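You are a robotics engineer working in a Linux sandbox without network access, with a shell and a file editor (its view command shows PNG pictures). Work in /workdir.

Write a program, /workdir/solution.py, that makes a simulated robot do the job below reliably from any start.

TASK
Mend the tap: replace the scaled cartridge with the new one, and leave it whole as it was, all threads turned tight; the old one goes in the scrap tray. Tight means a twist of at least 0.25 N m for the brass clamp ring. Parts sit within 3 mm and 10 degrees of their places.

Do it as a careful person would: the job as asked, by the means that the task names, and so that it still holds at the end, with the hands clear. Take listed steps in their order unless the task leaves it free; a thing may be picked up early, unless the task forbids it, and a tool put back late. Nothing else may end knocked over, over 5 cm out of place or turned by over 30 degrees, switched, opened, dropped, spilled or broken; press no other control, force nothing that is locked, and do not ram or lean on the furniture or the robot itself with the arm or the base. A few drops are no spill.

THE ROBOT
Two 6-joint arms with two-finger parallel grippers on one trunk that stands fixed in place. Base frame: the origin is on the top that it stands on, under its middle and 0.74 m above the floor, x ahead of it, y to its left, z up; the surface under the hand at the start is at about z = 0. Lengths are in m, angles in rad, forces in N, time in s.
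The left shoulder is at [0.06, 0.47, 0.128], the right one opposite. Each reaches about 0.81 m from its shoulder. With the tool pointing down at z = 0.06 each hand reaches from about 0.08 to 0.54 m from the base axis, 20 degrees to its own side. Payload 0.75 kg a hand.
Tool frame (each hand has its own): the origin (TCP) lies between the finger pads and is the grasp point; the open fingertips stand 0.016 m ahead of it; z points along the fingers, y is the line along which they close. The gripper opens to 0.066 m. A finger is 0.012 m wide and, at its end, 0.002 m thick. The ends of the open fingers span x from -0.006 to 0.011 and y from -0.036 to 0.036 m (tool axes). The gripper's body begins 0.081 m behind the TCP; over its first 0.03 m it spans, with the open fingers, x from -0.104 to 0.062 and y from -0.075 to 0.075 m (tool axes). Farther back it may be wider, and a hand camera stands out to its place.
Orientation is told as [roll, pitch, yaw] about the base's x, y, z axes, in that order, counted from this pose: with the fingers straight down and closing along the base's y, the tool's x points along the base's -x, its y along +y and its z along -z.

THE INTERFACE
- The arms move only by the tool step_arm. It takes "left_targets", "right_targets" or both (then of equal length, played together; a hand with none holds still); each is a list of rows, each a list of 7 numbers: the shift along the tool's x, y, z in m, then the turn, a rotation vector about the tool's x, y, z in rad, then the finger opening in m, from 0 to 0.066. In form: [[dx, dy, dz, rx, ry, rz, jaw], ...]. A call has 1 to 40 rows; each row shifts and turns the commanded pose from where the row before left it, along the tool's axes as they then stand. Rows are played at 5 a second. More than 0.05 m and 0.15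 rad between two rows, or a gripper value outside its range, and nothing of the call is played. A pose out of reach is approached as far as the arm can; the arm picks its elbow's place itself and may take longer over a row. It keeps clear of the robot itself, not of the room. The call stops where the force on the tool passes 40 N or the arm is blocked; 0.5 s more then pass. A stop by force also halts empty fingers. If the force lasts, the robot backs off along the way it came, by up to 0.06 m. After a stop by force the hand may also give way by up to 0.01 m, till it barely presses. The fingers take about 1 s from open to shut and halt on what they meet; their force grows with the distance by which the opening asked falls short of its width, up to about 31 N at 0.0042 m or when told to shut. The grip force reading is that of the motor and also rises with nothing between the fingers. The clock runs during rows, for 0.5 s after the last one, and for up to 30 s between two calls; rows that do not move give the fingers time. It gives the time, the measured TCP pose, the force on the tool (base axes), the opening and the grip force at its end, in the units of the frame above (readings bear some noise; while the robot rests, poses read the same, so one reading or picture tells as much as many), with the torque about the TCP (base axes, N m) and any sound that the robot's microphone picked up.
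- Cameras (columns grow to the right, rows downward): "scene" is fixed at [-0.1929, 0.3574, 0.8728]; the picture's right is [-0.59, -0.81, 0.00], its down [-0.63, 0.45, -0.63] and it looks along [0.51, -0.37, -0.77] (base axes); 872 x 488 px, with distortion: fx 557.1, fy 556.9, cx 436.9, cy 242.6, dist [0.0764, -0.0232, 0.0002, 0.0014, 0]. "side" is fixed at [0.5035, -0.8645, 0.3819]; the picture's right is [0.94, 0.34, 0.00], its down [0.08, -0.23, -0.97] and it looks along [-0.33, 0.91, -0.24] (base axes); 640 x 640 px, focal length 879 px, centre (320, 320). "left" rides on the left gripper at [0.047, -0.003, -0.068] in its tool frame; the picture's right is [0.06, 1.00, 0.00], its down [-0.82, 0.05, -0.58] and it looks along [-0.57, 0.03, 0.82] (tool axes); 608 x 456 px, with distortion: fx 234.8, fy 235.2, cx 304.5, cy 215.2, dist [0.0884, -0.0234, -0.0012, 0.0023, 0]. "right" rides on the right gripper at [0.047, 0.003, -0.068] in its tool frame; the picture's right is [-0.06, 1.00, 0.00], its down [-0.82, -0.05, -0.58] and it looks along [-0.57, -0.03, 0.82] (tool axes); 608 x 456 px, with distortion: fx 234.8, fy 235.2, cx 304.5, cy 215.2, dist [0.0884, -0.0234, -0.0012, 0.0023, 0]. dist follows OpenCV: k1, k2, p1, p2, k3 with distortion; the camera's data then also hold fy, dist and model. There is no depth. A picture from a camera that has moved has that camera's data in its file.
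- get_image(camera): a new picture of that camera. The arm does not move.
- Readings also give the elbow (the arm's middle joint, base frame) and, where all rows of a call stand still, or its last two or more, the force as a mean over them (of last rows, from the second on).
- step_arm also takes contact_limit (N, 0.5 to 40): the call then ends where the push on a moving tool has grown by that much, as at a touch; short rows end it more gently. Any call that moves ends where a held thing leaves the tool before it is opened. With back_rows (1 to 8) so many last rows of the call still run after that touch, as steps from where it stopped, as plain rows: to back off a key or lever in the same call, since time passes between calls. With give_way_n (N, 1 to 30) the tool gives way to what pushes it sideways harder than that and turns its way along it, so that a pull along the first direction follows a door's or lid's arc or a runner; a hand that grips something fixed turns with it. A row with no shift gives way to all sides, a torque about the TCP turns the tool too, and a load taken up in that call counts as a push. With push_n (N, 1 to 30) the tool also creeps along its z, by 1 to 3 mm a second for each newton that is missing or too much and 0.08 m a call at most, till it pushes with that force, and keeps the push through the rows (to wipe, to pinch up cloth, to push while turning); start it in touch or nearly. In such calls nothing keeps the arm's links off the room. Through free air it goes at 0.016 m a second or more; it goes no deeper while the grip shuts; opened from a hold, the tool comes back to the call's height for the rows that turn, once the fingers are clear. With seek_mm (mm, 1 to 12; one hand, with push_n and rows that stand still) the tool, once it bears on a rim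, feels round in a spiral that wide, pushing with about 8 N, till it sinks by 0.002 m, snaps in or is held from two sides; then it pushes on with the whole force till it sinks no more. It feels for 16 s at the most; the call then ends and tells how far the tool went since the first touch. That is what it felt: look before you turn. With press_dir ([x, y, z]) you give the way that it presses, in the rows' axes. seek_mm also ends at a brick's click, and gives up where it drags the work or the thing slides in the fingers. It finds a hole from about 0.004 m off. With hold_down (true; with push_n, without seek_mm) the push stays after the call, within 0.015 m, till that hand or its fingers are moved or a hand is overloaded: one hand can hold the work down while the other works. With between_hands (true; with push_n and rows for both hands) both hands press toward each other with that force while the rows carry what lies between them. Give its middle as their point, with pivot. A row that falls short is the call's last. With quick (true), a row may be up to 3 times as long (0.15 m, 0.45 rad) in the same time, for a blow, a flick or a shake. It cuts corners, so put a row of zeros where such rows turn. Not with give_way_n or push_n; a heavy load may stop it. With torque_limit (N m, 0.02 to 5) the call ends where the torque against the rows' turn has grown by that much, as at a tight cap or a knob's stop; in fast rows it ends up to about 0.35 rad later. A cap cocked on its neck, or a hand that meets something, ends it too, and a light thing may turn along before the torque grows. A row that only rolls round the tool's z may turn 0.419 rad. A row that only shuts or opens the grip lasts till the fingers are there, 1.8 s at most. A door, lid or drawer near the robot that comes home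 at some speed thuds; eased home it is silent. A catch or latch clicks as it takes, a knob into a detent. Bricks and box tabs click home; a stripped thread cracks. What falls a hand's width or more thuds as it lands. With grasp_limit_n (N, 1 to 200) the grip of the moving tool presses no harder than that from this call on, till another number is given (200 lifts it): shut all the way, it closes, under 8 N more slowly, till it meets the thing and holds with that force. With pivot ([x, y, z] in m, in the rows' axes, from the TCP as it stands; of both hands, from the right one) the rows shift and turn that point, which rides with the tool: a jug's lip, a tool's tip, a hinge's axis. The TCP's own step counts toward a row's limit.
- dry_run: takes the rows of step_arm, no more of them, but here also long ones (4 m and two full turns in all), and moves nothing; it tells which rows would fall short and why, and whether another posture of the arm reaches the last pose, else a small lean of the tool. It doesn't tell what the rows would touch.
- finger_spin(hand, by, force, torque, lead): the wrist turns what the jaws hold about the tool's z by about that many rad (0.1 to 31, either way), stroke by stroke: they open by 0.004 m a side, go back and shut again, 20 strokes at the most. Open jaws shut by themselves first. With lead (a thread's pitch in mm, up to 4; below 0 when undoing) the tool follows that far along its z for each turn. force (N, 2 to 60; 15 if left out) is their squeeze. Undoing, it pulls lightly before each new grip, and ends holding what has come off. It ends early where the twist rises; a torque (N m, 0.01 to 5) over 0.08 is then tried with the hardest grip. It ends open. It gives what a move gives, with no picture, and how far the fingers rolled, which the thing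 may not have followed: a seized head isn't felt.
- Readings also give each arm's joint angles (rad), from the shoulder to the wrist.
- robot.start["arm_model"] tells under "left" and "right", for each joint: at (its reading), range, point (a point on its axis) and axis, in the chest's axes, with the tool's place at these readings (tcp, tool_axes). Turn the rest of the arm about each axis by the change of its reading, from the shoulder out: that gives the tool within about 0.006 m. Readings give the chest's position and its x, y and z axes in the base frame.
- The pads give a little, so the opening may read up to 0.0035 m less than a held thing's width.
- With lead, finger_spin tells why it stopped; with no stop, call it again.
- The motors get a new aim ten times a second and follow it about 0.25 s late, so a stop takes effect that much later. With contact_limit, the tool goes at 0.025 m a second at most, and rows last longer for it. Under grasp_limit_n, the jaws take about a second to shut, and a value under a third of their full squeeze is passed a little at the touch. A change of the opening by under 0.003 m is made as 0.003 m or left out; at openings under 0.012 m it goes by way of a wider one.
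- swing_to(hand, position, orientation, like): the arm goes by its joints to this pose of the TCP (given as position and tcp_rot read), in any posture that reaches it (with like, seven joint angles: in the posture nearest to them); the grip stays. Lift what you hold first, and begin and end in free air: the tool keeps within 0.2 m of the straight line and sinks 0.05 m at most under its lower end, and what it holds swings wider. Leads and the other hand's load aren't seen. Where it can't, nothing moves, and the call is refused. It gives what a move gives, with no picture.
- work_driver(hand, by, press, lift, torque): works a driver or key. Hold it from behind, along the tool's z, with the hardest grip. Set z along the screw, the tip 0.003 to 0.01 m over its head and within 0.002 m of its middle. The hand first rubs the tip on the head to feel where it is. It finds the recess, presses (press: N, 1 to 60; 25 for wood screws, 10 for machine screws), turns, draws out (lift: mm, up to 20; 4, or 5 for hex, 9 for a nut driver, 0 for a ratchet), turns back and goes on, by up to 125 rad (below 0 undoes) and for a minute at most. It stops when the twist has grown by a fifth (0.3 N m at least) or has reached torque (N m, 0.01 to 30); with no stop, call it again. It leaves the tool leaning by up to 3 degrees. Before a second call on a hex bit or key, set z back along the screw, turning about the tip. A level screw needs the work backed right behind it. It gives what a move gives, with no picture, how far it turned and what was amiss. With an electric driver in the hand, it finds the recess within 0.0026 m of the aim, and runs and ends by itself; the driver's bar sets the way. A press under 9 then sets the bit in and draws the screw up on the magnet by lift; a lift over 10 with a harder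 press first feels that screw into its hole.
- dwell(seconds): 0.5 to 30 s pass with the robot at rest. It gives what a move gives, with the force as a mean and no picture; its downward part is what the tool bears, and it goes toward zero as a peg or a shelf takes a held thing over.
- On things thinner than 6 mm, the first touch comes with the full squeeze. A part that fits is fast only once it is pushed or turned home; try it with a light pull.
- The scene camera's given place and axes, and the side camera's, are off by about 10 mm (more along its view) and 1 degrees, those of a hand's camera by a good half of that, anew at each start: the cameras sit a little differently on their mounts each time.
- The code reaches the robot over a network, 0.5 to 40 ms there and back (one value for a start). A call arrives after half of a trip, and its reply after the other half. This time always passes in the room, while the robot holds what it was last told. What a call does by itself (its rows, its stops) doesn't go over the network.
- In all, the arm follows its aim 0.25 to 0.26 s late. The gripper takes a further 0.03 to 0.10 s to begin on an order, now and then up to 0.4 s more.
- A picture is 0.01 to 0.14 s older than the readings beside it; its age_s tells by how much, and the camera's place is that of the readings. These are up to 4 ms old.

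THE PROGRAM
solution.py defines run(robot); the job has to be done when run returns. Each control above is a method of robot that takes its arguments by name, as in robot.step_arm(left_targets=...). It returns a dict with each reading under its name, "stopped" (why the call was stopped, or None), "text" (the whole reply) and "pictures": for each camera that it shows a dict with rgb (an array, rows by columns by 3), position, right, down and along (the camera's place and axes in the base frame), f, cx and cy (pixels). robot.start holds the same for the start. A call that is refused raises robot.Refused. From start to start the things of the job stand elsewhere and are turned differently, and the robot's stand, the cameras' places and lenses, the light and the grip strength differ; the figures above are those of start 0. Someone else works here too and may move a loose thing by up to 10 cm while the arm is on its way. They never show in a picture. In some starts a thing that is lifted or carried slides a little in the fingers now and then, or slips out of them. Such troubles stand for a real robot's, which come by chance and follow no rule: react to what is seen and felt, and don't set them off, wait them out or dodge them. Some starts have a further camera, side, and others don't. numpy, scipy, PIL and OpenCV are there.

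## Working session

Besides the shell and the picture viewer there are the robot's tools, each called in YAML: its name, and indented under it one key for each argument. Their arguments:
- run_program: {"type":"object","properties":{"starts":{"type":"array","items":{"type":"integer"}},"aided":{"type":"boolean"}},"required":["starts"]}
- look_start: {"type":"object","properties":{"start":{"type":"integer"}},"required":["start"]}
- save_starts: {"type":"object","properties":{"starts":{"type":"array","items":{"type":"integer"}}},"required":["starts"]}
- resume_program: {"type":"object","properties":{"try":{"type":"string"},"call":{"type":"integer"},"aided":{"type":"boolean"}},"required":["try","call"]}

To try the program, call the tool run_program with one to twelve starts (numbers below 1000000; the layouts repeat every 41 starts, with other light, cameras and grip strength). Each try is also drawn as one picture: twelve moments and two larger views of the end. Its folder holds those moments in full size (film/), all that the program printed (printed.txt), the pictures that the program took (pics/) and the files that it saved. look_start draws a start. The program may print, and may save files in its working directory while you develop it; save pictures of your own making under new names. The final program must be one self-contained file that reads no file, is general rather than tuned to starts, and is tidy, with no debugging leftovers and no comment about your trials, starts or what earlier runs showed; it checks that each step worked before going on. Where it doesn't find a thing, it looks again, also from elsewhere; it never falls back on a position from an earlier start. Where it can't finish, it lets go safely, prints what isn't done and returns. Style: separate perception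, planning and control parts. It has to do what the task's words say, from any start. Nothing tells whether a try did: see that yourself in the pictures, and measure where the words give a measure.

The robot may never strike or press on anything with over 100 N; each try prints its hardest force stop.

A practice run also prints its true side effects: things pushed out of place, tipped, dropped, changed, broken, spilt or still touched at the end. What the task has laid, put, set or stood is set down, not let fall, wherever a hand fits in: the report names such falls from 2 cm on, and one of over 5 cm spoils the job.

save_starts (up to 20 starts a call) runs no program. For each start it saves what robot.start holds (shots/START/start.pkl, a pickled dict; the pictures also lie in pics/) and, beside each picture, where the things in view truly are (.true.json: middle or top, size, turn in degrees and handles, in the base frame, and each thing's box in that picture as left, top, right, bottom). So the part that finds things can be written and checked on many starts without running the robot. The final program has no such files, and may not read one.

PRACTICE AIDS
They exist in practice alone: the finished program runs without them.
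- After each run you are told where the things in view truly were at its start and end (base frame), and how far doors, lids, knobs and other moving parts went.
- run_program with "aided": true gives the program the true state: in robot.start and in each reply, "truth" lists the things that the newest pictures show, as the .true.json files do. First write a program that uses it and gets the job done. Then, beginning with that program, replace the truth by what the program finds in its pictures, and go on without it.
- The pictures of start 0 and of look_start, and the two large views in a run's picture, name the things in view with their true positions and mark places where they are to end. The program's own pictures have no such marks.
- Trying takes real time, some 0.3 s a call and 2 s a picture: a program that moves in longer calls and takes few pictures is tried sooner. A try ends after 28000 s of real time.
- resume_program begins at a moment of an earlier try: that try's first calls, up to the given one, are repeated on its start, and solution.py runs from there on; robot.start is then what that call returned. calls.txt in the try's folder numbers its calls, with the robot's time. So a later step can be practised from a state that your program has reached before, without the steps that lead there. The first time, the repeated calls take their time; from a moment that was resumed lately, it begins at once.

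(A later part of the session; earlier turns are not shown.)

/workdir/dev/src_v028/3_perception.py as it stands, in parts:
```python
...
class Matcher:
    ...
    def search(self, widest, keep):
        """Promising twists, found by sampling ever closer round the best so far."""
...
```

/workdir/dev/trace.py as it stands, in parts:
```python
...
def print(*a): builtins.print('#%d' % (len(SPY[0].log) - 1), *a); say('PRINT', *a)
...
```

```bash
cd /workdir && cat > dev/n3.py <<'E'
"""per fit: heights and forces while sliding on"""
import sys,re,glob
for f in sorted(g for p in sys.argv[2:] for g in glob.glob(f'/workdir/runs/{p}/dev.txt')):
    cur=None
    for l in open(f):
        if '_slide_on' in l: 
            if cur: print(*cur)
            cur=[f.split('/')[-2][4:],l.split()[0]] if sys.argv[1] in l else None
        elif cur is not None:
            if 'refit_held' in l: cur=cur[:2]+['held%s'%re.search(r' (-?\d\.\d\d) moved',l)[1]]
            m=re.search(r'press F=(\S+) in tap \[\[\s*(\S+)\s+(\S+)\s+(\S+?)\s*\]',l)
            if m and len(cur)<60: cur.append('%d:%.0f'%(-float(m[1]),float(m[4])))
            if 'snap' in l: cur.append('SNAP')
            if 'STOP' in l: cur.append('STOP')
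            if '_leave_on_tap' in l or 'PRINT' in l: print(*cur, 'TROUBLE'*('PRINT' in l)); cur=None
E
for p in "new cart" "clamp" "dome" "lever"; do echo == $p; python dev/n3.py "$p" '029*' '027*' | cut -c1-260; done
```

```text
== new cart
start1 #406 held0.42 0:26 0:23 0:19 0:19 4:18 0:15 0:13 0:13 4:9 4:3 4:-0 4:-0 8:-0 12:-0 16:-0 20:-0 
start10 #387 TROUBLE
start10 #416 held0.32 0:26 0:22 0:18 0:17 0:13 0:9 0:7 0:4 0:1 0:-0 0:-0 4:-0 8:-0 12:-0 16:-1 20:-1 
start11 #301 TROUBLE
start11 #329 held0.40 0:16 0:3 0:-1 0:-1 4:-1 8:-1 12:-1 STOP 16:-1 STOP 20:-2 STOP 20:-2 
start2 #399 held0.41 0:30 4:24 4:23 8:18 0:16 0:16 4:10 4:7 4:2 4:-2 
start5 #337 TROUBLE
start5 #375 TROUBLE
start5 #423 TROUBLE
start5 #472 TROUBLE
start5 #520 TROUBLE
start7 #403 TROUBLE
start7 #464 held0.52 0:28 0:26 0:25 0:22 0:20 0:19 0:18 0:17 0:14 0:11 0:11 4:7 4:2 4:-0 4:-1 8:-1 12:-1 16:-1 20:-1 
start100 #225 held0.42 0:24 0:19 0:15 0:12 0:11 4:7 4:2 4:0 4:0 8:0 12:0 16:0 20:0 
start101 #229 held0.42 0:27 0:25 0:25 4:19 4:17 0:14 0:11 0:9 0:8 4:5 4:2 4:-0 4:0 8:-0 12:-0 16:-0 20:-0 
start102 #241 held0.57 0:18 0:5 0:-1 0:-1 4:-1 8:-1 12:-1 16:-1 STOP 20:-1 
start103 #263 held0.41 0:25 0:25 4:23 4:22 8:19 8:18 0:14 0:12 0:9 0:7 0:6 0:4 0:1 0:0 4:1 8:1 12:1 16:1 20:1 0:10 4:11 8:8 8:7 8:8 12:8 16:7 20:7 0:8 4:8 8:8 12:7 12:7 16:7 20:7 0:9 4:11 8:7 8:7 12:7 16:7 20:7 0:13 4:13 8:12 8:10 12:7 12:7 16:7 20:7 0:7 4:7 8
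start103 #377 held0.39 0:26 0:26 4:26 8:26 12:26 16:25 16:23 16:22 20:21 20:21 0:25 0:23 0:23 4:23 8:22 12:22 16:22 20:22 0:26 0:23 0:22 4:22 8:22 12:22 16:22 20:22 0:23 0:23 4:22 8:22 12:22 16:22 20:21 0:28 0:24 0:23 0:22 4:22 8:21 12:21 16:21 20:21 0:27 0:22
start103 #549 held0.37 0:36 4:36 8:29 8:24 8:20 8:16 0:15 4:13 4:13 8:10 8:9 12:7 12:3 12:1 12:1 16:1 20:-0 0:4 4:4 8:2 8:2 12:2 16:2 20:2 0:7 4:7 8:6 12:6 16:4 16:3 16:2 20:1 0:8 4:8 8:7 12:6 12:6 16:6 20:1 20:1 
start104 #234 held0.44 0:26 0:26 4:27 8:27 12:27 16:27 20:27 0:28 0:26 0:23 0:22 4:17 0:16 0:14 0:11 0:10 0:8 0:8 4:7 8:7 12:6 16:6 20:7 0:7 4:7 8:7 12:6 16:6 20:6 0:4 0:2 0:1 0:1 4:1 8:1 12:1 16:0 20:0 
start105 #229 held0.38 0:27 0:25 0:24 0:21 0:18 0:16 0:13 0:11 0:11 4:10 4:7 4:7 8:6 12:6 16:6 20:6 0:6 4:6 8:6 12:6 16:6 20:5 0:5 4:5 8:5 12:5 16:5 20:5 0:5 4:5 8:5 12:5 16:5 20:5 0:5 4:5 8:5 12:5 16:5 20:5 0:5 4:5 8:5 12:5 16:5 20:5 0:6 4:5 8:4 12:5 16:5 20:
start105 #374 held0.25 0:27 0:26 4:25 8:24 12:24 16:24 20:23 0:23 0:23 4:23 8:23 12:23 16:22 STOP 20:22 0:23 0:23 4:23 8:23 12:23 16:23 20:23 0:23 0:22 4:22 8:22 12:22 16:22 20:22 0:25 0:23 0:23 4:23 8:23 12:23 16:22 20:22 0:28 0:27 4:22 4:22 8:22 12:22 16:22 
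start105 #631 held0.25 0:25 0:22 0:19 0:19 4:19 8:18 0:14 0:10 0:7 0:7 4:7 8:7 12:7 16:7 20:7 0:8 4:7 8:7 12:7 16:7 20:7 0:9 4:8 8:7 8:7 12:7 16:7 20:7 0:10 4:10 8:8 8:7 8:7 12:7 16:7 20:7 0:10 4:9 8:7 8:7 12:7 16:7 20:7 0:10 4:9 4:7 4:7 8:7 12:7 16:7 20:7 0:7
start105 #737 held0.23 0:29 0:25 0:22 0:19 0:18 0:15 0:13 0:13 4:11 4:8 4:6 4:6 8:6 12:6 16:6 20:6 0:7 4:6 4:6 8:6 12:6 16:6 20:6 0:6 4:6 8:6 12:6 16:6 20:6 0:7 4:6 8:6 12:6 16:6 20:6 0:6 4:6 8:6 12:6 16:6 STOP 20:5 0:6 4:6 8:6 12:6 16:6 20:6 0:6 4:6 8:6 12:6 
start105 #854 held0.26 0:25 0:24 0:24 4:24 8:24 12:24 STOP 16:24 20:24 0:27 0:25 0:25 4:25 8:25 12:24 16:24 20:24 0:25 0:24 4:24 8:24 12:24 16:24 20:24 0:27 0:24 0:24 4:24 8:24 12:24 16:24 20:24 0:26 0:24 0:24 4:23 8:23 12:23 16:23 20:23 0:23 0:23 4:23 8:23 12
start105 #1112 TROUBLE
start105 #1141 held0.38 0:26 0:25 0:24 4:19 4:16 0:14 0:12 0:9 0:6 0:1 0:0 0:0 4:0 8:0 12:0 16:0 20:0 
start106 #230 held0.39 0:26 0:20 0:18 0:15 0:11 0:9 0:5 0:2 0:0 0:0 4:0 8:0 12:0 16:0 20:0 
start107 #244 held0.59 0:23 0:21 0:18 0:17 0:16 4:12 4:8 4:4 4:1 4:-1 4:-1 8:-2 12:-2 16:-2 STOP 20:-3 
start108 #301 held0.58 0:26 0:23 0:20 0:19 0:16 0:14 0:12 0:9 0:6 0:3 0:1 0:0 4:0 8:-0 12:-0 16:-0 20:-0 
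start109 #238 held0.56 0:26 0:21 0:16 0:12 0:7 0:5 0:3 0:-0 0:-0 4:-0 8:-0 12:-0 16:-0 20:-0 
start110 #236 held0.37 0:26 0:21 0:17 0:13 0:11 0:8 0:6 0:6 4:1 4:0 8:-0 12:-0 16:-0 20:-0 
start111 #230 held0.29 0:26 0:23 0:21 0:19 0:19 0:17 0:14 0:12 0:8 0:8 4:7 8:6 8:6 12:6 16:5 20:4 0:4 4:4 8:4 12:4 16:4 20:4 0:4 4:4 8:4 12:4 16:4 20:4 0:4 4:4 8:4 12:4 16:4 20:4 0:4 4:4 8:4 12:4 16:4 20:4 0:4 4:4 8:4 12:4 16:4 20:4 0:4 4:4 8:4 12:3 16:3 20:3 
start111 #378 TROUBLE
start111 #403 held0.28 0:25 0:23 0:21 0:20 0:19 4:18 0:17 0:14 0:13 4:11 4:8 4:6 4:6 8:6 12:6 16:6 20:6 0:6 4:6 8:6 12:6 16:6 20:5 0:6 4:5 8:5 12:5 16:5 20:5 0:5 4:5 8:5 12:5 16:5 20:5 0:6 4:5 8:5 12:5 16:5 20:5 0:5 4:5 8:5 12:5 16:5 20:5 0:5 4:5 8:5 12:5 16:5
start111 #510 held0.28 0:27 0:24 0:22 0:22 4:19 4:19 8:14 0:10 0:9 0:7 0:7 4:7 8:6 12:6 16:6 20:6 0:6 4:6 8:6 12:6 16:6 20:6 0:6 4:6 8:6 12:6 16:6 20:5 0:5 4:5 8:5 12:5 16:5 20:5 0:6 4:5 8:5 12:5 16:5 20:5 0:5 4:5 8:5 12:5 16:5 20:5 0:5 4:5 8:5 12:5 16:5 20:5 
start111 #617 held0.29 0:26 0:22 0:19 0:15 0:14 4:10 4:9 8:7 8:7 12:7 16:7 20:6 0:7 4:7 8:6 12:6 16:6 20:6 0:6 4:6 8:6 12:6 16:6 20:6 0:6 4:6 8:6 12:6 16:6 20:6 0:6 4:6 8:6 12:6 16:6 20:6 0:6 4:6 8:6 12:6 16:6 20:5 0:6 4:6 8:5 12:5 16:5 20:5 TROUBLE
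start111 #720 held0.25 0:26 0:22 0:20 0:19 4:17 0:17 4:12 4:8 4:5 4:5 8:5 12:5 16:5 20:5 0:5 4:5 8:5 12:5 16:5 20:5 0:5 4:5 8:5 12:5 16:5 20:5 0:5 4:5 8:5 12:5 16:5 20:5 0:5 4:5 8:5 12:5 16:5 20:5 0:5 4:5 8:5 12:5 16:5 20:5 0:5 4:5 8:5 12:5 16:5 20:5 TROUBLE
start111 #826 held0.30 0:25 0:22 0:20 0:18 0:16 0:15 4:11 4:10 4:8 4:8 8:7 8:7 12:7 16:6 20:6 0:7 4:7 8:7 12:6 16:6 20:6 0:7 4:6 4:6 8:6 12:6 16:6 20:6 0:6 4:6 8:6 12:6 16:5 20:5 0:6 4:6 8:5 8:5 12:5 16:5 20:5 0:5 4:5 8:5 12:5 16:5 20:4 0:6 4:5 8:5 12:5 16:5 2
== clamp
start1 #461 TROUBLE
start1 #521 held0.54 0:12 0:8 0:4 0:4 
start10 #493 held0.53 0:13 0:8 0:5 0:5 
start11 #413 TROUBLE
start11 #470 TROUBLE
start11 #513 TROUBLE
start11 #555 TROUBLE
start11 #597 TROUBLE
start2 #446 held0.57 0:11 0:7 0:5 0:4 
start7 #558 held0.63 0:13 0:12 0:9 0:10 4:4 0:4 
start100 #331 held0.62 0:12 0:8 0:5 0:5 
start101 #294 held0.59 0:13 0:10 0:8 0:5 0:4 0:4 
start102 #294 held0.63 0:16 0:14 0:12 0:11 0:10 0:9 4:5 0:5 
start103 #697 held0.62 0:12 0:8 0:7 0:5 0:5 
start104 #316 held0.63 0:12 0:8 0:6 0:5 0:5 
start105 #1221 held0.64 0:14 0:11 0:8 0:8 0:6 0:6 
start106 #286 held0.59 0:14 0:12 0:11 4:7 0:7 
start107 #304 held0.56 0:12 0:9 0:7 0:4 0:4 
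start108 #355 held0.62 0:13 0:9 0:8 0:8 4:5 0:5 
start109 #300 held0.56 0:11 0:8 0:7 0:6 0:6 
start110 #287 held0.61 0:13 0:8 0:7 0:4 0:4 
== dome
start1 #660 held0.71 0:27 0:23 0:20 0:19 0:16 0:13 0:10 0:8 0:7 0:4 0:3 4:1 4:1 SNAP 8:-0 
start10 #639 held0.57 0:26 0:22 0:18 0:13 0:10 0:7 0:3 0:1 0:1 4:0 SNAP 8:-1 
start2 #603 TROUBLE
start2 #619
start7 #701 held0.68 0:28 0:26 0:23 0:21 0:20 0:19 0:19 4:13 4:8 0:5 0:2 0:1 0:1 4:1 8:1 SNAP 12:-0 
start100 #412 held0.67 0:26 0:23 0:20 0:16 0:14 0:11 0:7 0:4 0:2 0:1 4:1 SNAP 8:0 
start101 #387 held0.59 0:26 0:20 0:16 0:14 0:14 4:10 4:8 4:8 0:5 0:4 4:1 4:0 8:0 12:0 16:0 SNAP 20:-0 
start102 #388 held0.63 0:27 0:26 0:23 0:21 0:19 0:17 0:15 0:14 4:9 4:4 0:1 0:1 4:1 8:1 12:1 SNAP 16:0 
start103 #793 held0.62 TROUBLE
start103 #821 held0.61 0:31 4:27 4:22 4:18 4:9 4:2 0:1 0:1 4:0 8:0 SNAP 12:-1 
start104 #409 held0.60 0:29 0:27 0:27 4:22 4:19 4:16 4:15 4:13 4:11 4:9 4:9 0:26 0:23 0:20 0:19 0:18 0:16 0:16 4:13 4:12 0:29 0:28 0:27 4:25 4:22 4:20 4:19 4:18 4:16 4:15 4:13 4:12 4:10 4:9 4:9 0:30 0:26 0:22 0:20 0:20 4:17 4:13 4:11 4:6 0:5 0:3 0:3 4:2 8:2 12
start105 #1312 held0.63 0:26 0:26 4:20 4:13 4:8 4:4 0:1 0:1 SNAP 4:0 
start106 #449 held0.67 0:26 0:22 0:19 0:14 0:8 0:5 0:1 0:1 4:1 SNAP 8:-0 
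start107 #388 held0.63 0:26 0:25 0:23 0:20 0:17 0:15 0:12 0:9 0:7 0:4 0:1 0:1 SNAP 4:-0 
start108 #453 held0.69 0:29 0:25 0:20 0:16 0:13 0:9 0:6 0:2 0:1 4:1 SNAP 8:0 
start109 #388 TROUBLE
start109 #392 held0.70 0:28 0:24 0:22 0:18 0:15 0:14 4:10 4:6 0:3 0:2 4:2 8:1 12:1 16:1 SNAP 20:0 
start110 #383 TROUBLE
start110 #387 held0.59 0:26 0:22 0:17 0:13 0:10 0:9 0:12 4:8 0:8 4:8 8:2 8:1 8:0 12:0 16:0 SNAP 20:-1 
== lever
start1 #696 TROUBLE
start1 #711 TROUBLE
start1 #751 TROUBLE
start1 #794 TROUBLE
start1 #837 TROUBLE
start10 #670 TROUBLE
start10 #680 TROUBLE
start10 #713 TROUBLE
start10 #742 TROUBLE
start10 #802 TROUBLE
start7 #737 held0.55 0:13 0:8 0:5 0:3 0:2 4:2 8:2 12:2 16:1 16:1 20:1 24:-1 SNAP 24:-2 
start100 #447 held0.55 0:14 0:10 0:6 0:3 0:2 4:2 SNAP 8:-0 
start101 #424 held0.52 0:15 0:14 4:9 4:7 0:4 0:2 0:2 4:2 8:1 12:1 SNAP 16:-0 
start102 #428 held0.47 0:13 0:11 0:7 0:3 0:2 0:2 4:2 SNAP 8:0 
start103 #869 held0.45 0:12 0:7 0:4 0:2 0:2 4:1 8:1 12:1 SNAP 16:-0 
start104 #492 held0.50 0:13 0:9 0:6 0:2 0:2 4:2 SNAP 8:1 
start105 #1345 held0.49 0:15 0:12 0:5 0:2 0:2 4:1 SNAP 8:0 
start106 #482 held0.54 0:13 0:10 0:7 0:3 0:2 0:2 4:2 8:1 12:1 16:1 SNAP 20:0 
start107 #422 held0.42 0:14 0:10 0:6 0:3 0:2 0:2 4:2 SNAP 8:0 
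start108 #483 held0.61 0:15 0:12 0:10 0:9 0:7 0:5 0:2 0:2 4:2 8:2 SNAP 12:1 
start109 #496 held0.48 0:13 0:10 0:8 0:8 0:3 0:2 0:2 4:2 8:2 12:2 16:1 SNAP 20:-1 
start110 #481 held0.53 0:14 0:11 0:10 0:8 0:8 4:5 0:2 0:1 4:1 8:0 12:0 16:-0 SNAP 20:-1 
```

```bash
cd /workdir && ls src dev && wc -l src/* && cat src/1* src/2*
```

```text
dev:
a1.py
a10.py
a2.py
a3.py
a4.py
a5.py
a6.py
a7.py
a8.py
a9.py
b.sh
b1.py
b2.py
brief.py
brk.py
c1.py
c10.py
c11.py
c2.py
c3.py
c4.py
c5.py
c6.py
c7.py
c8.py
c9.py
calib.pkl
calls.py
cam.py
cases.py
d1.py
d2.py
d3.py
dbg.py
devlib.py
e1.py
e2.py
e3.py
e4.py
e5.py
e6.py
e7.py
e8.py
e9.py
ed1.py
f1.py
f2.py
f3.py
f4.py
f5.py
finger.pkl
flip.py
g1.py
g2.py
g3.py
g4.py
h1.py
i1.py
i2.py
inj.py
j1.py
j2.py
joints.pkl
k1.py
k10.py
k2.py
k3.py
k4.py
k5.py
k6.py
k7.py
k8.py
k9.py
kin.py
lay.py
m1.py
m2.py
m3.py
mk.py
moves.py
n1.py
n2.py
n3.py
new_tail.py
off.py
p0.py
plot.py
raw.py
rec.sh
sheet.py
src_v019
src_v025
src_v026
src_v026b
src_v028
sub.py
tile.py
trace.py
view.py
xlib.py

src:
1_geometry.py
2_shapes.py
3_perception.py
4_planning.py
5_control.py
6_task.py
   214 src/1_geometry.py
   303 src/2_shapes.py
   583 src/3_perception.py
   301 src/4_planning.py
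   702 src/5_control.py
    40 src/6_task.py
  2143 total
"""Mend a mixer tap: swap its scaled cartridge for the new one and put it together again.

The file has five parts: geometry, the shapes of the things, perception, planning and control.
The job at the end strings them together. Poses are 4 x 4 matrices in the base frame.
"""
from collections import namedtuple
from contextlib import suppress
from copy import copy
from functools import cache
from itertools import product

import cv2
import numpy as np
from scipy.spatial import ConvexHull, KDTree
from scipy.spatial.transform import Rotation

MM = 0.001
DEG = np.pi / 180
X, Y, Z = np.eye(3)


class Trouble(Exception):
    """A step did not come off."""


class NoWay(Trouble):
    """No motion can be planned that does what is wanted."""


# ---------------------------------------------------------------------------------------------
# Geometry
# ---------------------------------------------------------------------------------------------

def rotation(vector):
    return cv2.Rodrigues(np.asarray(vector, float))[0]


def rotation_vector(matrix):
    return Rotation.from_matrix(matrix).as_rotvec()


def frame(position=(0, 0, 0), axes=np.eye(3)):
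    pose = np.eye(4)
    pose[:3, :3], pose[:3, 3] = axes, position
    return pose


def frame_of_axes(position, axes):
    """The pose with these roughly orthogonal x, y and z axes."""
    u, _, v = np.linalg.svd(np.transpose(axes))
    return frame(position, u @ v)


def inverse(pose):
    return frame(-pose[:3, :3].T @ pose[:3, 3], pose[:3, :3].T)


def transform(pose, points):
    return points @ pose[:3, :3].T + pose[:3, 3]


def motion(twist):
    """The pose for a shift and a rotation vector, given as six numbers."""
    return frame(twist[:3], rotation(twist[3:]))


def twist_of(pose):
    return np.r_[pose[:3, 3], rotation_vector(pose[:3, :3])]


def turn(vector, point=(0, 0, 0)):
    """The rotation about an axis through a point."""
    axes = rotation(vector)
    return frame(point - axes @ point, axes)


def raised(pose, height):
    return frame(height * Z) @ pose


def between(start, end, share):
    swing = rotation_vector(start[:3, :3].T @ end[:3, :3])
    return frame(start[:3, 3] + share * (end[:3, 3] - start[:3, 3]),
                 start[:3, :3] @ rotation(share * swing))


def upright(position, yaw=0.0):
    return frame(position, rotation(yaw * Z))


def yaw_of(pose):
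    return np.arctan2(pose[1, 0] - pose[0, 1], pose[0, 0] + pose[1, 1])


def lean_of(pose):
    """The angle between the pose's z axis and straight up."""
    return np.arccos(np.clip(pose[2, 2], -1, 1))


def wrapped(angle):
    return (angle + np.pi) % (2 * np.pi) - np.pi


def dot(first, second):
    return np.einsum('...i,...i', first, second)


def norm(vectors):
    return np.sqrt(dot(vectors, vectors))


def unit(vectors):
    return vectors / np.maximum(norm(vectors), 1e-12)[..., None]


def jacobian(function, size):
    """The value of a function at zero and its derivative there."""
    value = function(np.zeros(size))
    return value, np.stack([(function(step) - value) / 1e-6 for step in np.eye(size) * 1e-6], -1)


# The table as a grid of cells.
CELL = 4 * MM
CORNER = np.array([-0.2, -0.8])
GRID = np.dstack(np.meshgrid(CORNER[0] + CELL * np.arange(250), CORNER[1] + CELL * np.arange(400), 0, indexing='ij')).squeeze()


def cells_of(points):
    return tuple(np.clip(np.int32((points[..., axis] - CORNER[axis]) / CELL + 0.5), 0, GRID.shape[axis] - 1)
                 for axis in (0, 1))


def widened(grid, distance):
    size = 2 * round(distance / CELL) + 1
    return cv2.dilate(np.float32(grid), cv2.getStructuringElement(cv2.MORPH_ELLIPSE, (size, size)))


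def footprint(points):
    """The cells under the hull of some points."""
    cells = np.zeros(GRID.shape[:2], np.uint8)
    return cv2.fillConvexPoly(cells, cv2.convexHull(np.column_stack(cells_of(points)[::-1])), 1) > 0


def depth_in(region):
    """For each cell, how far it lies inside the region."""
    return CELL * cv2.distanceTransform(np.uint8(region), cv2.DIST_L2, 5)


HAND_DOWN = frame(axes=np.diag([-1.0, 1.0, -1.0]))


class Kinematics:
    """A waist, two links in a vertical plane and a wrist whose three axes meet."""

    def __init__(self, model, chest):
        self.used = [i for i, axis in enumerate(model['axis']) if norm(axis) > 0.5]
        self.points = transform(chest, np.array(model['point'])[self.used])
        self.axes = unit(np.array(model['axis'])[self.used] @ chest[:3, :3].T)
        self.limits = np.array(model['range'])[self.used]
        self.tool = chest @ frame_of_axes(model['tcp'], model['tool_axes'])
        self.rest = np.array(model['at'])[self.used]
        straight = np.r_[self.rest[:3], 0, 0, 0]
        self.tool, self.points, self.axes = self.chain(straight)
        self.rest = straight
        self.shoulder = self.points[1]
        self.wrist_in_tool = transform(inverse(self.tool), self.points[4])
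        self.links = norm(self.points[[2, 4]] - self.points[[1, 2]])
        across = unit(np.cross(Z, self.points[4] - self.shoulder))
        self.senses = np.sign([self.axes[0] @ Z, -self.axes[1] @ across, -self.axes[2] @ across])
        self.rest_angles = self._arm_angles(self.points[4])
        self.wrist_frame = frame_of_axes(
            (0, 0, 0), [self.axes[3], self.axes[4], np.cross(self.axes[3], self.axes[4])])[:3, :3]
        self.roll_sense = np.sign(self.axes[3] @ self.axes[5])

    def chain(self, joints):
        """The tool's pose, and a point and the direction of each joint's axis."""
        pose, points, axes = np.eye(4), [], []
        for point, axis, angle in zip(self.points, self.axes, joints - self.rest):
            points.append(transform(pose, point))
            axes.append(pose[:3, :3] @ axis)
            pose = pose @ turn(axis * angle, point)
        return pose @ self.tool, np.array(points), np.array(axes)

    def forward(self, joints):
        return self.chain(joints)[0]

    def levers(self, joints):
        """How the tool's position changes with each joint, one row a joint."""
        pose, points, axes = self.chain(joints)
        return np.cross(axes, pose[:3, 3] - points)

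    def _arm_angles(self, wrist):
        offset = wrist - self.shoulder
        upper, fore = self.links
        span = min(norm(offset), upper + fore)
        at_shoulder = np.arccos(np.clip((upper**2 + span**2 - fore**2) / (2 * upper * span), -1, 1))
        at_elbow = np.arccos(np.clip((upper**2 + fore**2 - span**2) / (2 * upper * fore), -1, 1))
        rise = np.arctan2(offset[2], norm(offset[:2]))
        return self.senses * [np.arctan2(offset[1], offset[0]), rise + at_shoulder, at_elbow]

    def inverse(self, pose):
        """Joint angles for the pose with the elbow up; beyond reach, the elbow is straight."""
        arm = self.rest[:3] + self._arm_angles(transform(pose, self.wrist_in_tool)) - self.rest_angles
        arm[0] = wrapped(arm[0])
        carried = np.eye(3)
        for axis, angle in zip(self.axes, arm - self.rest[:3]):
            carried = carried @ rotation(axis * angle)
        m = self.wrist_frame.T @ carried.T @ pose[:3, :3] @ self.tool[:3, :3].T @ self.wrist_frame
        return np.r_[arm, np.arctan2(m[1, 0], -m[2, 0]), np.arccos(np.clip(m[0, 0], -1, 1)),
                     self.roll_sense * np.arctan2(m[0, 1], m[0, 2])]

    def like(self, pose, joints):
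        """The joint angles for the pose that are closest to the given ones, even past a half turn."""
        return joints + wrapped(self.inverse(pose) - joints)


# ---------------------------------------------------------------------------------------------
# Shapes: each thing is a few convex solids whose edges can be looked for in a picture
# ---------------------------------------------------------------------------------------------

# How a solid's colour differs from its surroundings, in red, green and blue.
ANY = np.zeros(3)
DARK = -np.ones(3) / np.sqrt(3)
BLUE = np.array([-1.0, 0.0, 1.0]) / np.sqrt(2)
BRASS = np.array([1.0, 1.0, -2.0]) / np.sqrt(6)
RED = np.array([2.0, -1.0, -1.0]) / np.sqrt(6)

# How far a thing may be from where it is believed to be.
CLOSE, NEARBY, FAR, ANYWHERE = 0.02, 0.14, 0.3, 2.0


class Outline(namedtuple('Outline', 'points normals tints depths')):
    """Points on edges, each with the way out of its solid and that solid's tint and depth."""

    def only(self, chosen):
        return Outline(*(field[chosen] for field in self))


class Solid:
    """A convex solid. One that is not traced only hides what lies behind it."""

    def __init__(self, vertices, tint=ANY, creases=False, traced=True):
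        self.vertices, self.tint, self.creases, self.traced = np.array(vertices, float), tint, creases, traced
        hull = ConvexHull(self.vertices)
        self.triangles = self.vertices[hull.simplices]
        self.planes = np.unique(hull.equations.round(7), axis=0)
        face, corner = np.nonzero(hull.neighbors > np.arange(len(hull.neighbors))[:, None])
        faces = hull.equations[np.c_[face, hull.neighbors[face, corner]]]
        ends = self.triangles[face[:, None], (corner[:, None] + [1, 2]) % 3]
        bend = dot(faces[:, 0, :3], faces[:, 1, :3])
        real = bend < 1 - 1e-7
        self.faces, self.ends, self.sharp = faces[real], ends[real], creases & (bend[real] < 0.92)
        self.depth = np.sort(np.ptp(self.vertices, axis=0))[1] / 2

    def outline(self, eye):
        """Evenly spread points on the silhouette and the creases, as seen from the eye."""
        facing = self.faces[..., :3] @ eye + self.faces[..., 3] > 0
        rim = facing[:, 0] != facing[:, 1]
        edges = np.flatnonzero(rim | (facing[:, 0] & self.sharp))
        rays = unit(self.ends[edges] - eye)
        run = np.r_[0, np.cumsum(norm(rays[:, 0] - rays[:, 1]))]
        count = int(np.clip(run[-1] / 0.02, 10, 130))
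        place = np.interp((np.arange(count) + 0.5) / count * run[-1], run, np.arange(len(run)))
        edge = edges[place.astype(int)]
        start, step = self.ends[edge, 0], self.ends[edge, 1] - self.ends[edge, 0]
        points = start + step * (place % 1)[:, None]
        normals = unit(np.cross(step, points - eye))
        normals *= np.sign(np.sum(normals * (points - self.vertices.mean(0)), 1))[:, None]
        return Outline(points, normals, np.outer(rim[edge], self.tint), np.full(count, self.depth))

    def hides(self, points, eye):
        near = points + 1.5 * MM * unit(eye - points)
        here = near @ self.planes[:, :3].T + self.planes[:, 3] - 0.3 * MM
        there = self.planes[:, :3] @ eye + self.planes[:, 3] - 0.3 * MM
        crossing = here / np.where(here == there, 1e-9, here - there)
        enter = np.where(here > 0, np.where(there > 0, 2, crossing), 0).max(1)
        leave = np.where((here <= 0) & (there > 0), crossing, 1).min(1)
        return enter < leave


def outline_of(shape, eye):
    """The edge points of a list of solids that the eye can see."""
    pieces = {index: solid.outline(eye) for index, solid in enumerate(shape) if solid.traced}
    owners = np.repeat(list(pieces), [len(piece.points) for piece in pieces.values()])
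    outline = Outline(*map(np.concatenate, zip(*pieces.values())))
    hidden = np.any([solid.hides(outline.points, eye) & (owners != index) for index, solid in enumerate(shape)], 0)
    return outline.only(~hidden)


def turned(profile, centre=(0, 0), **style):
    """A solid of revolution; the profile lists radius and height in mm."""
    angles = np.arange(40) * np.pi / 20
    return Solid([(MM * (centre[0] + r * np.cos(a)), MM * (centre[1] + r * np.sin(a)), MM * z)
                  for r, z in profile for a in angles], **style)


def disc(radius, height, **style):
    return turned([(radius, height - 0.1), (radius, height)], **style)


def block(xs, ys, zs, **style):
    """A box; the bounds are in mm."""
    return Solid(MM * np.array(list(product(xs, ys, zs))), **style)


def placed(shape, pose, traced=True):
    return [Solid(transform(pose, solid.vertices), solid.tint, solid.creases, solid.traced and traced)
            for solid in shape]


def skin_of(shape, spacing=6 * MM):
    """Points all over the surface of a list of solids."""
    points = []
    for triangle in np.vstack([solid.triangles for solid in shape]):
        count = int(norm(triangle - triangle[[1, 2, 0]]).max() / spacing) + 1
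        a, b = np.triu_indices(count + 1)
        points.append(np.c_[a, b - a, count - b] / count @ triangle)
    points = np.vstack(points)
    spread = np.unique(np.round(points / spacing), axis=0, return_index=True)[1]
    return np.vstack([points[spread], *(solid.vertices for solid in shape)])


class Thing:
    """A thing that lies flat on the table, and where it is believed to be.

    Its first solid is its main body. Its doubt is how far off it may be; 0 once seen from close by.
    """
    leeway = (10, 10, 1), (0.3, 0.3, 15)          # how far it may be from a rough guess, in mm and degrees

    def __init__(self, name, shape, tint, bulk=None, most_turn=180):
        self.name, self.shape, self.tint, self.bulk, self.most_turn = name, shape, tint, bulk or shape, most_turn
        self.skin = skin_of(self.bulk)
        self.middle = (shape[0].vertices.min(0) + shape[0].vertices.max(0)) / 2
        self.radius, self.heart = shape[0].vertices[:, 1].max(), (self.skin.min(0) + self.skin.max(0)) / 2
        self.pose, self.doubt = None, ANYWHERE

    @property
    def centre(self):
        return transform(self.pose, self.middle)

    def attitudes(self):
        """The ways in which it may be turned, in rough steps."""
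        yaw = 0 if self.pose is None else yaw_of(self.pose)
        return [turn((yaw + step * DEG) * Z) for step in range(-self.most_turn, self.most_turn + 1, 30)]

    def resting(self, attitude):
        """The pose at which it lies on the table in this attitude, with its main body over the origin."""
        return frame(-np.r_[transform(attitude, self.middle)[:2], transform(attitude, self.skin)[:, 2].min()]) @ attitude


class Part(Thing):
    """A part of the tap, with a round body; its frame lies in the middle of its underside.

    Given in mm are its seat's height, how far above that it starts to slide on and is well on,
    and the heights at which the fingers pinch it on the table and on the tap. The forces, in N,
    are the most that it takes to slide it on and to pull it off. The tilts, in degrees, are those
    in which it can be laid down; the first is best. Its sites are other places to pinch it.
    """
    leeway = (8, 8, 5), (10, 10, 12)

    def __init__(self, name, shape, tint, seat, slide, holds, forces, tilts, sites):
        super().__init__(name, shape, tint)
        self.seat, self.sites, self.is_long = frame(seat * MM * Z), sites, norm(self.heart[:2]) > self.radius
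        self.entry, self.well_on = np.multiply(slide, MM)
        self.table_hold, self.tap_hold = np.multiply(holds, MM)
        self.drag, self.pull = forces
        self.rests = [self.resting(turn(np.multiply(tilt, DEG))) for tilt in tilts]

    def attitudes(self):
        if self.is_long:
            return [turn(yaw * DEG * Z) @ frame(axes=rest[:3, :3]) for rest in self.rests for yaw in range(0, 360, 9)]
        return [turn(rotation(heading * DEG * Z) @ X * tilt * DEG)
                for tilt, step in zip(range(0, 181, 30), (360, 60, 36, 30, 36, 60, 360)) for heading in range(0, 360, step)]

    def fall(self):
        """Takes the part to have landed somewhere round the place below it."""
        self.pose, self.doubt = frame(self.centre * [1, 1, 0]) @ self.rests[0], NEARBY


Site = namedtuple('Site', 'pose width')           # a place to pinch; the fingers close along its y axis


def flats(centre, axis, widths):
    """The sites across a four-sided bar that runs along the y or z axis, given in mm."""
    return [Site(frame(np.multiply(centre, MM)) @ turn(quarter * np.pi / 2 * axis) @ turn(np.pi / 2 * Z), widths[quarter % 2] * MM)
            for quarter in range(4)]


def end_faces(solid):
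    """The sites from end to end of a round solid, close to its wall."""
    radius, _, height = solid.vertices.max(0)
    return [Site(turn(azimuth * DEG * Z) @ frame((radius - 10 * MM, 0, height / 2)) @ turn(side * np.pi / 2 * X), height)
            for azimuth in range(0, 360, 30) for side in (-1, 1)]


# The tap's frame lies on the table under its axis; the slot is at +x and the spout at -y.
PLATE = block((-80, 80), (-75, 75), (4, 12), tint=DARK)
TAP_BODY = [turned([(30.5, 12), (30.5, 98)], traced=False), block((-20, 20), (-118, 0), (38, 73), traced=False)]
NECK = [turned([(22.5, 98), (22.5, 110)], creases=True), disc(18, 110.1)]

DOTS = [disc(2.5, 24.5, centre=(-6, 0), tint=RED), disc(2.5, 24.5, centre=(6, 0), tint=BLUE)]
DOT_SPACING = 12 * MM
LEVER = [turned([(21, 0), (21, 20), (18.3, 23.1)], creases=True), *DOTS,
         block((-4.75, 4.75), (-4.75, 4.75), (0, 0.1), tint=DARK),
         Solid(MM * np.array([(side * x, y, z) for x, z in ((8.5, 15), (10.5, 17), (10.5, 22.5), (8.5, 24.5))
                              for side in (-1, 1) for y in (-100, -19)]))]
DOME = [turned([(28.8, 0)] + [(16.8 + 12 * np.cos(a), 28 + 10 * np.sin(a)) for a in np.arange(0, 91, 15) * DEG]),
        disc(28.8, 29), disc(14.4, 38.1), disc(26, 0)]
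RING = [turned([(25, 0), (25, 24)], creases=True), disc(11.7, 24.1), disc(21, 0)]
BOARD = [block((-60, 60), (-60, 60), (0, 8), tint=BRASS)]
TRAY = [block((-75, 75), (-60, 60), (0, 35), tint=RED)]
TRAY_FLOOR = 4 * MM
TRAY_SHELL = [block((-75, 75), (-60, 60), (0, 4)),
              *(block((side * 71, side * 75), (-60, 60), (0, 35)) for side in (-1, 1)),
              *(block((-75, 75), (side * 56, side * 60), (0, 35)) for side in (-1, 1))]


def cartridge(tint):
    """Body, collar, square stem and the lug that goes into the tap's slot."""
    return [turned([(17.5, 0), (17.5, 37.8)], tint=tint, creases=True),
            turned([(11.5, 37.8), (11.5, 49)], creases=True),
            block((-4.25, 4.25), (-4.25, 4.25), (49, 67.8), tint=BRASS, creases=True),
            block((17, 20.5), (-4, 4), (19, 36), tint=tint, creases=True)]


DOTS_ON_TAP = 162.5 * MM * Z
WHOLE_TAP = [PLATE, *TAP_BODY, turned([(30, 98), (30, 136)], traced=False),
             turned([(22, 136), (22, 162)], traced=False),
             block((-15, 15), (-102, 0), (151, 162), traced=False), *placed(DOTS, frame(138 * MM * Z))]

# One finger's silhouette in the tool frame, counted from its gripping face: a point far up the
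# back, the two corners of the tip, and a point far up the face.
FINGER = MM * np.array([[15.6, 17.3, -19.6], [8.9, 0.2, 16.1], [-1.0, -0.2, 14.9], [-25.1, 6.6, -49.8]])
OPEN = 66 * MM
PINCH = MM * np.array([2, 0, 8])                  # where the pads hold best


@cache
def hand_skin(opening):
    """Points on the fingers, the gripper's body, the camera and the wrist, in the tool frame."""
    fingers = [Solid(MM * np.array([(x, side * (opening / MM / 2 + y), z)
                                    for xs, ys, z in (((-4, 10), (0, 3), 16), ((-15, 17), (0, 18), -20),
                                                      ((-30, 28), (0, 32), -55), ((-30, 28), (0, 32), -81))
                                    for x in xs for y in ys])) for side in (-1, 1)]
    body = Solid(MM * np.array([(x, side * y, z) for x, y in ((-104, 30), (-40, 75), (40, 75), (62, 30))
                                for side in (-1, 1) for z in (-81, -140)]))
    camera, wrist = block((35, 62), (-22, 22), (-81, -62)), block((-40, 40), (-40, 40), (-240, -140))
    return np.vstack([skin_of(fingers, 7 * MM), skin_of([body, camera, wrist], 14 * MM)])


class Bench:
    """The things of the job and what is known of them."""

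    def __init__(self):
        self.tap = Thing('tap', [PLATE, *TAP_BODY, *NECK], DARK, most_turn=30)
        self.tray = Thing('scrap tray', TRAY, RED, bulk=TRAY_SHELL)
        self.board = Thing('board', BOARD, BRASS)
        standing, lying, inverted = (0, 0, 0), (90, 0, 0), (180, 0, 0)
        handle = [site for y in (-35, -50, -70, -90) for site in flats((0, y, 19.5), Y, (21, 9))]
        stem = flats((0, 0, 59), Z, (8.5, 8.5))
        self.lever = Part('lever', LEVER, ANY, 138, (14, 7), (12, 12), (4, 24),
                          [(10.5, 0, 0), (0, 90, 0), (0, -90, 0), inverted], handle + end_faces(LEVER[0]))
        self.dome = Part('dome', DOME, ANY, 98, (27, 7), (16, 16), (4, 24), [standing, lying, inverted], end_faces(DOME[0]))
        self.ring = Part('clamp ring', RING, BRASS, 101, (12, 7), (13, 13), (4, 8), [standing, lying, inverted], end_faces(RING[0]))
        self.old, self.new = (Part(name, cartridge(tint), tint, 84, (26, 18), (22, 37), (20, 28), [standing, lying], stem)
                              for name, tint in (('scaled cartridge', ANY), ('new cartridge', BLUE)))
        self.parts = [self.new, self.old, self.ring, self.dome, self.lever]
        self.things = [self.tap, self.tray, self.board, *self.parts]
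        self.riders = []                          # the parts that sit squarely on the tap
        self.clear = np.zeros(GRID.shape[:2], bool)   # the cells of the table that hold nothing unknown
        self.shoulders = []
        self.snags = []                           # the tool's poses at which a grip went wrong

    def seat(self, part):
        return self.tap.pose @ part.seat

    def height_of(self, part):
        """How far the part is above its seat."""
        return (part.pose - self.seat(part))[2, 3]

    def is_on_tap(self, part):
        """Whether the part stands squarely on the tap's axis, slid on at least a little."""
        offset = inverse(self.seat(part)) @ part.pose
        return norm(offset[:2, 3]) < 6 * MM and -6 * MM < offset[2, 3] < part.entry - 2 * MM and lean_of(offset) < 8 * DEG

    def is_in_tray(self, part):
        return np.all(np.abs(transform(inverse(self.tray.pose), part.centre)) < TRAY[0].vertices.max(0))

    def put_on_tap(self, part):
        """Counts the part among the riders; once it is well on, it can only sit squarely."""
        if self.height_of(part) < part.well_on:
            part.pose = self.seat(part) @ upright(max(self.height_of(part), 0) * Z, yaw_of(inverse(self.tap.pose) @ part.pose))
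        self.riders.append(part)

    def put_whole_tap(self, pose):
        self.tap.pose, self.tap.doubt = pose, 0
        self.riders = [self.old, self.ring, self.dome, self.lever]
        for part in self.riders:
            part.pose, part.doubt = self.seat(part), 0

    def move(self, thing, pose):
        for part in self.riders if thing is self.tap else []:
            part.pose = pose @ inverse(thing.pose) @ part.pose
        thing.pose = pose

    def floor(self):
        """For each cell, the height at which a part would lie there."""
        heights = np.zeros(GRID.shape[:2])
        for thing, solid in ((self.board, BOARD[0]), (self.tray, TRAY_SHELL[0]), (self.tap, PLATE)):
            if thing.pose is not None:
                heights[footprint(transform(thing.pose, solid.vertices))] = solid.vertices[:, 2].max()
        return heights

    def tap_shape(self):
        """The tap with the parts on it."""
        return self.tap.shape + [solid for part in self.riders
                                 for solid in placed(part.shape, inverse(self.tap.pose) @ part.pose)]
```

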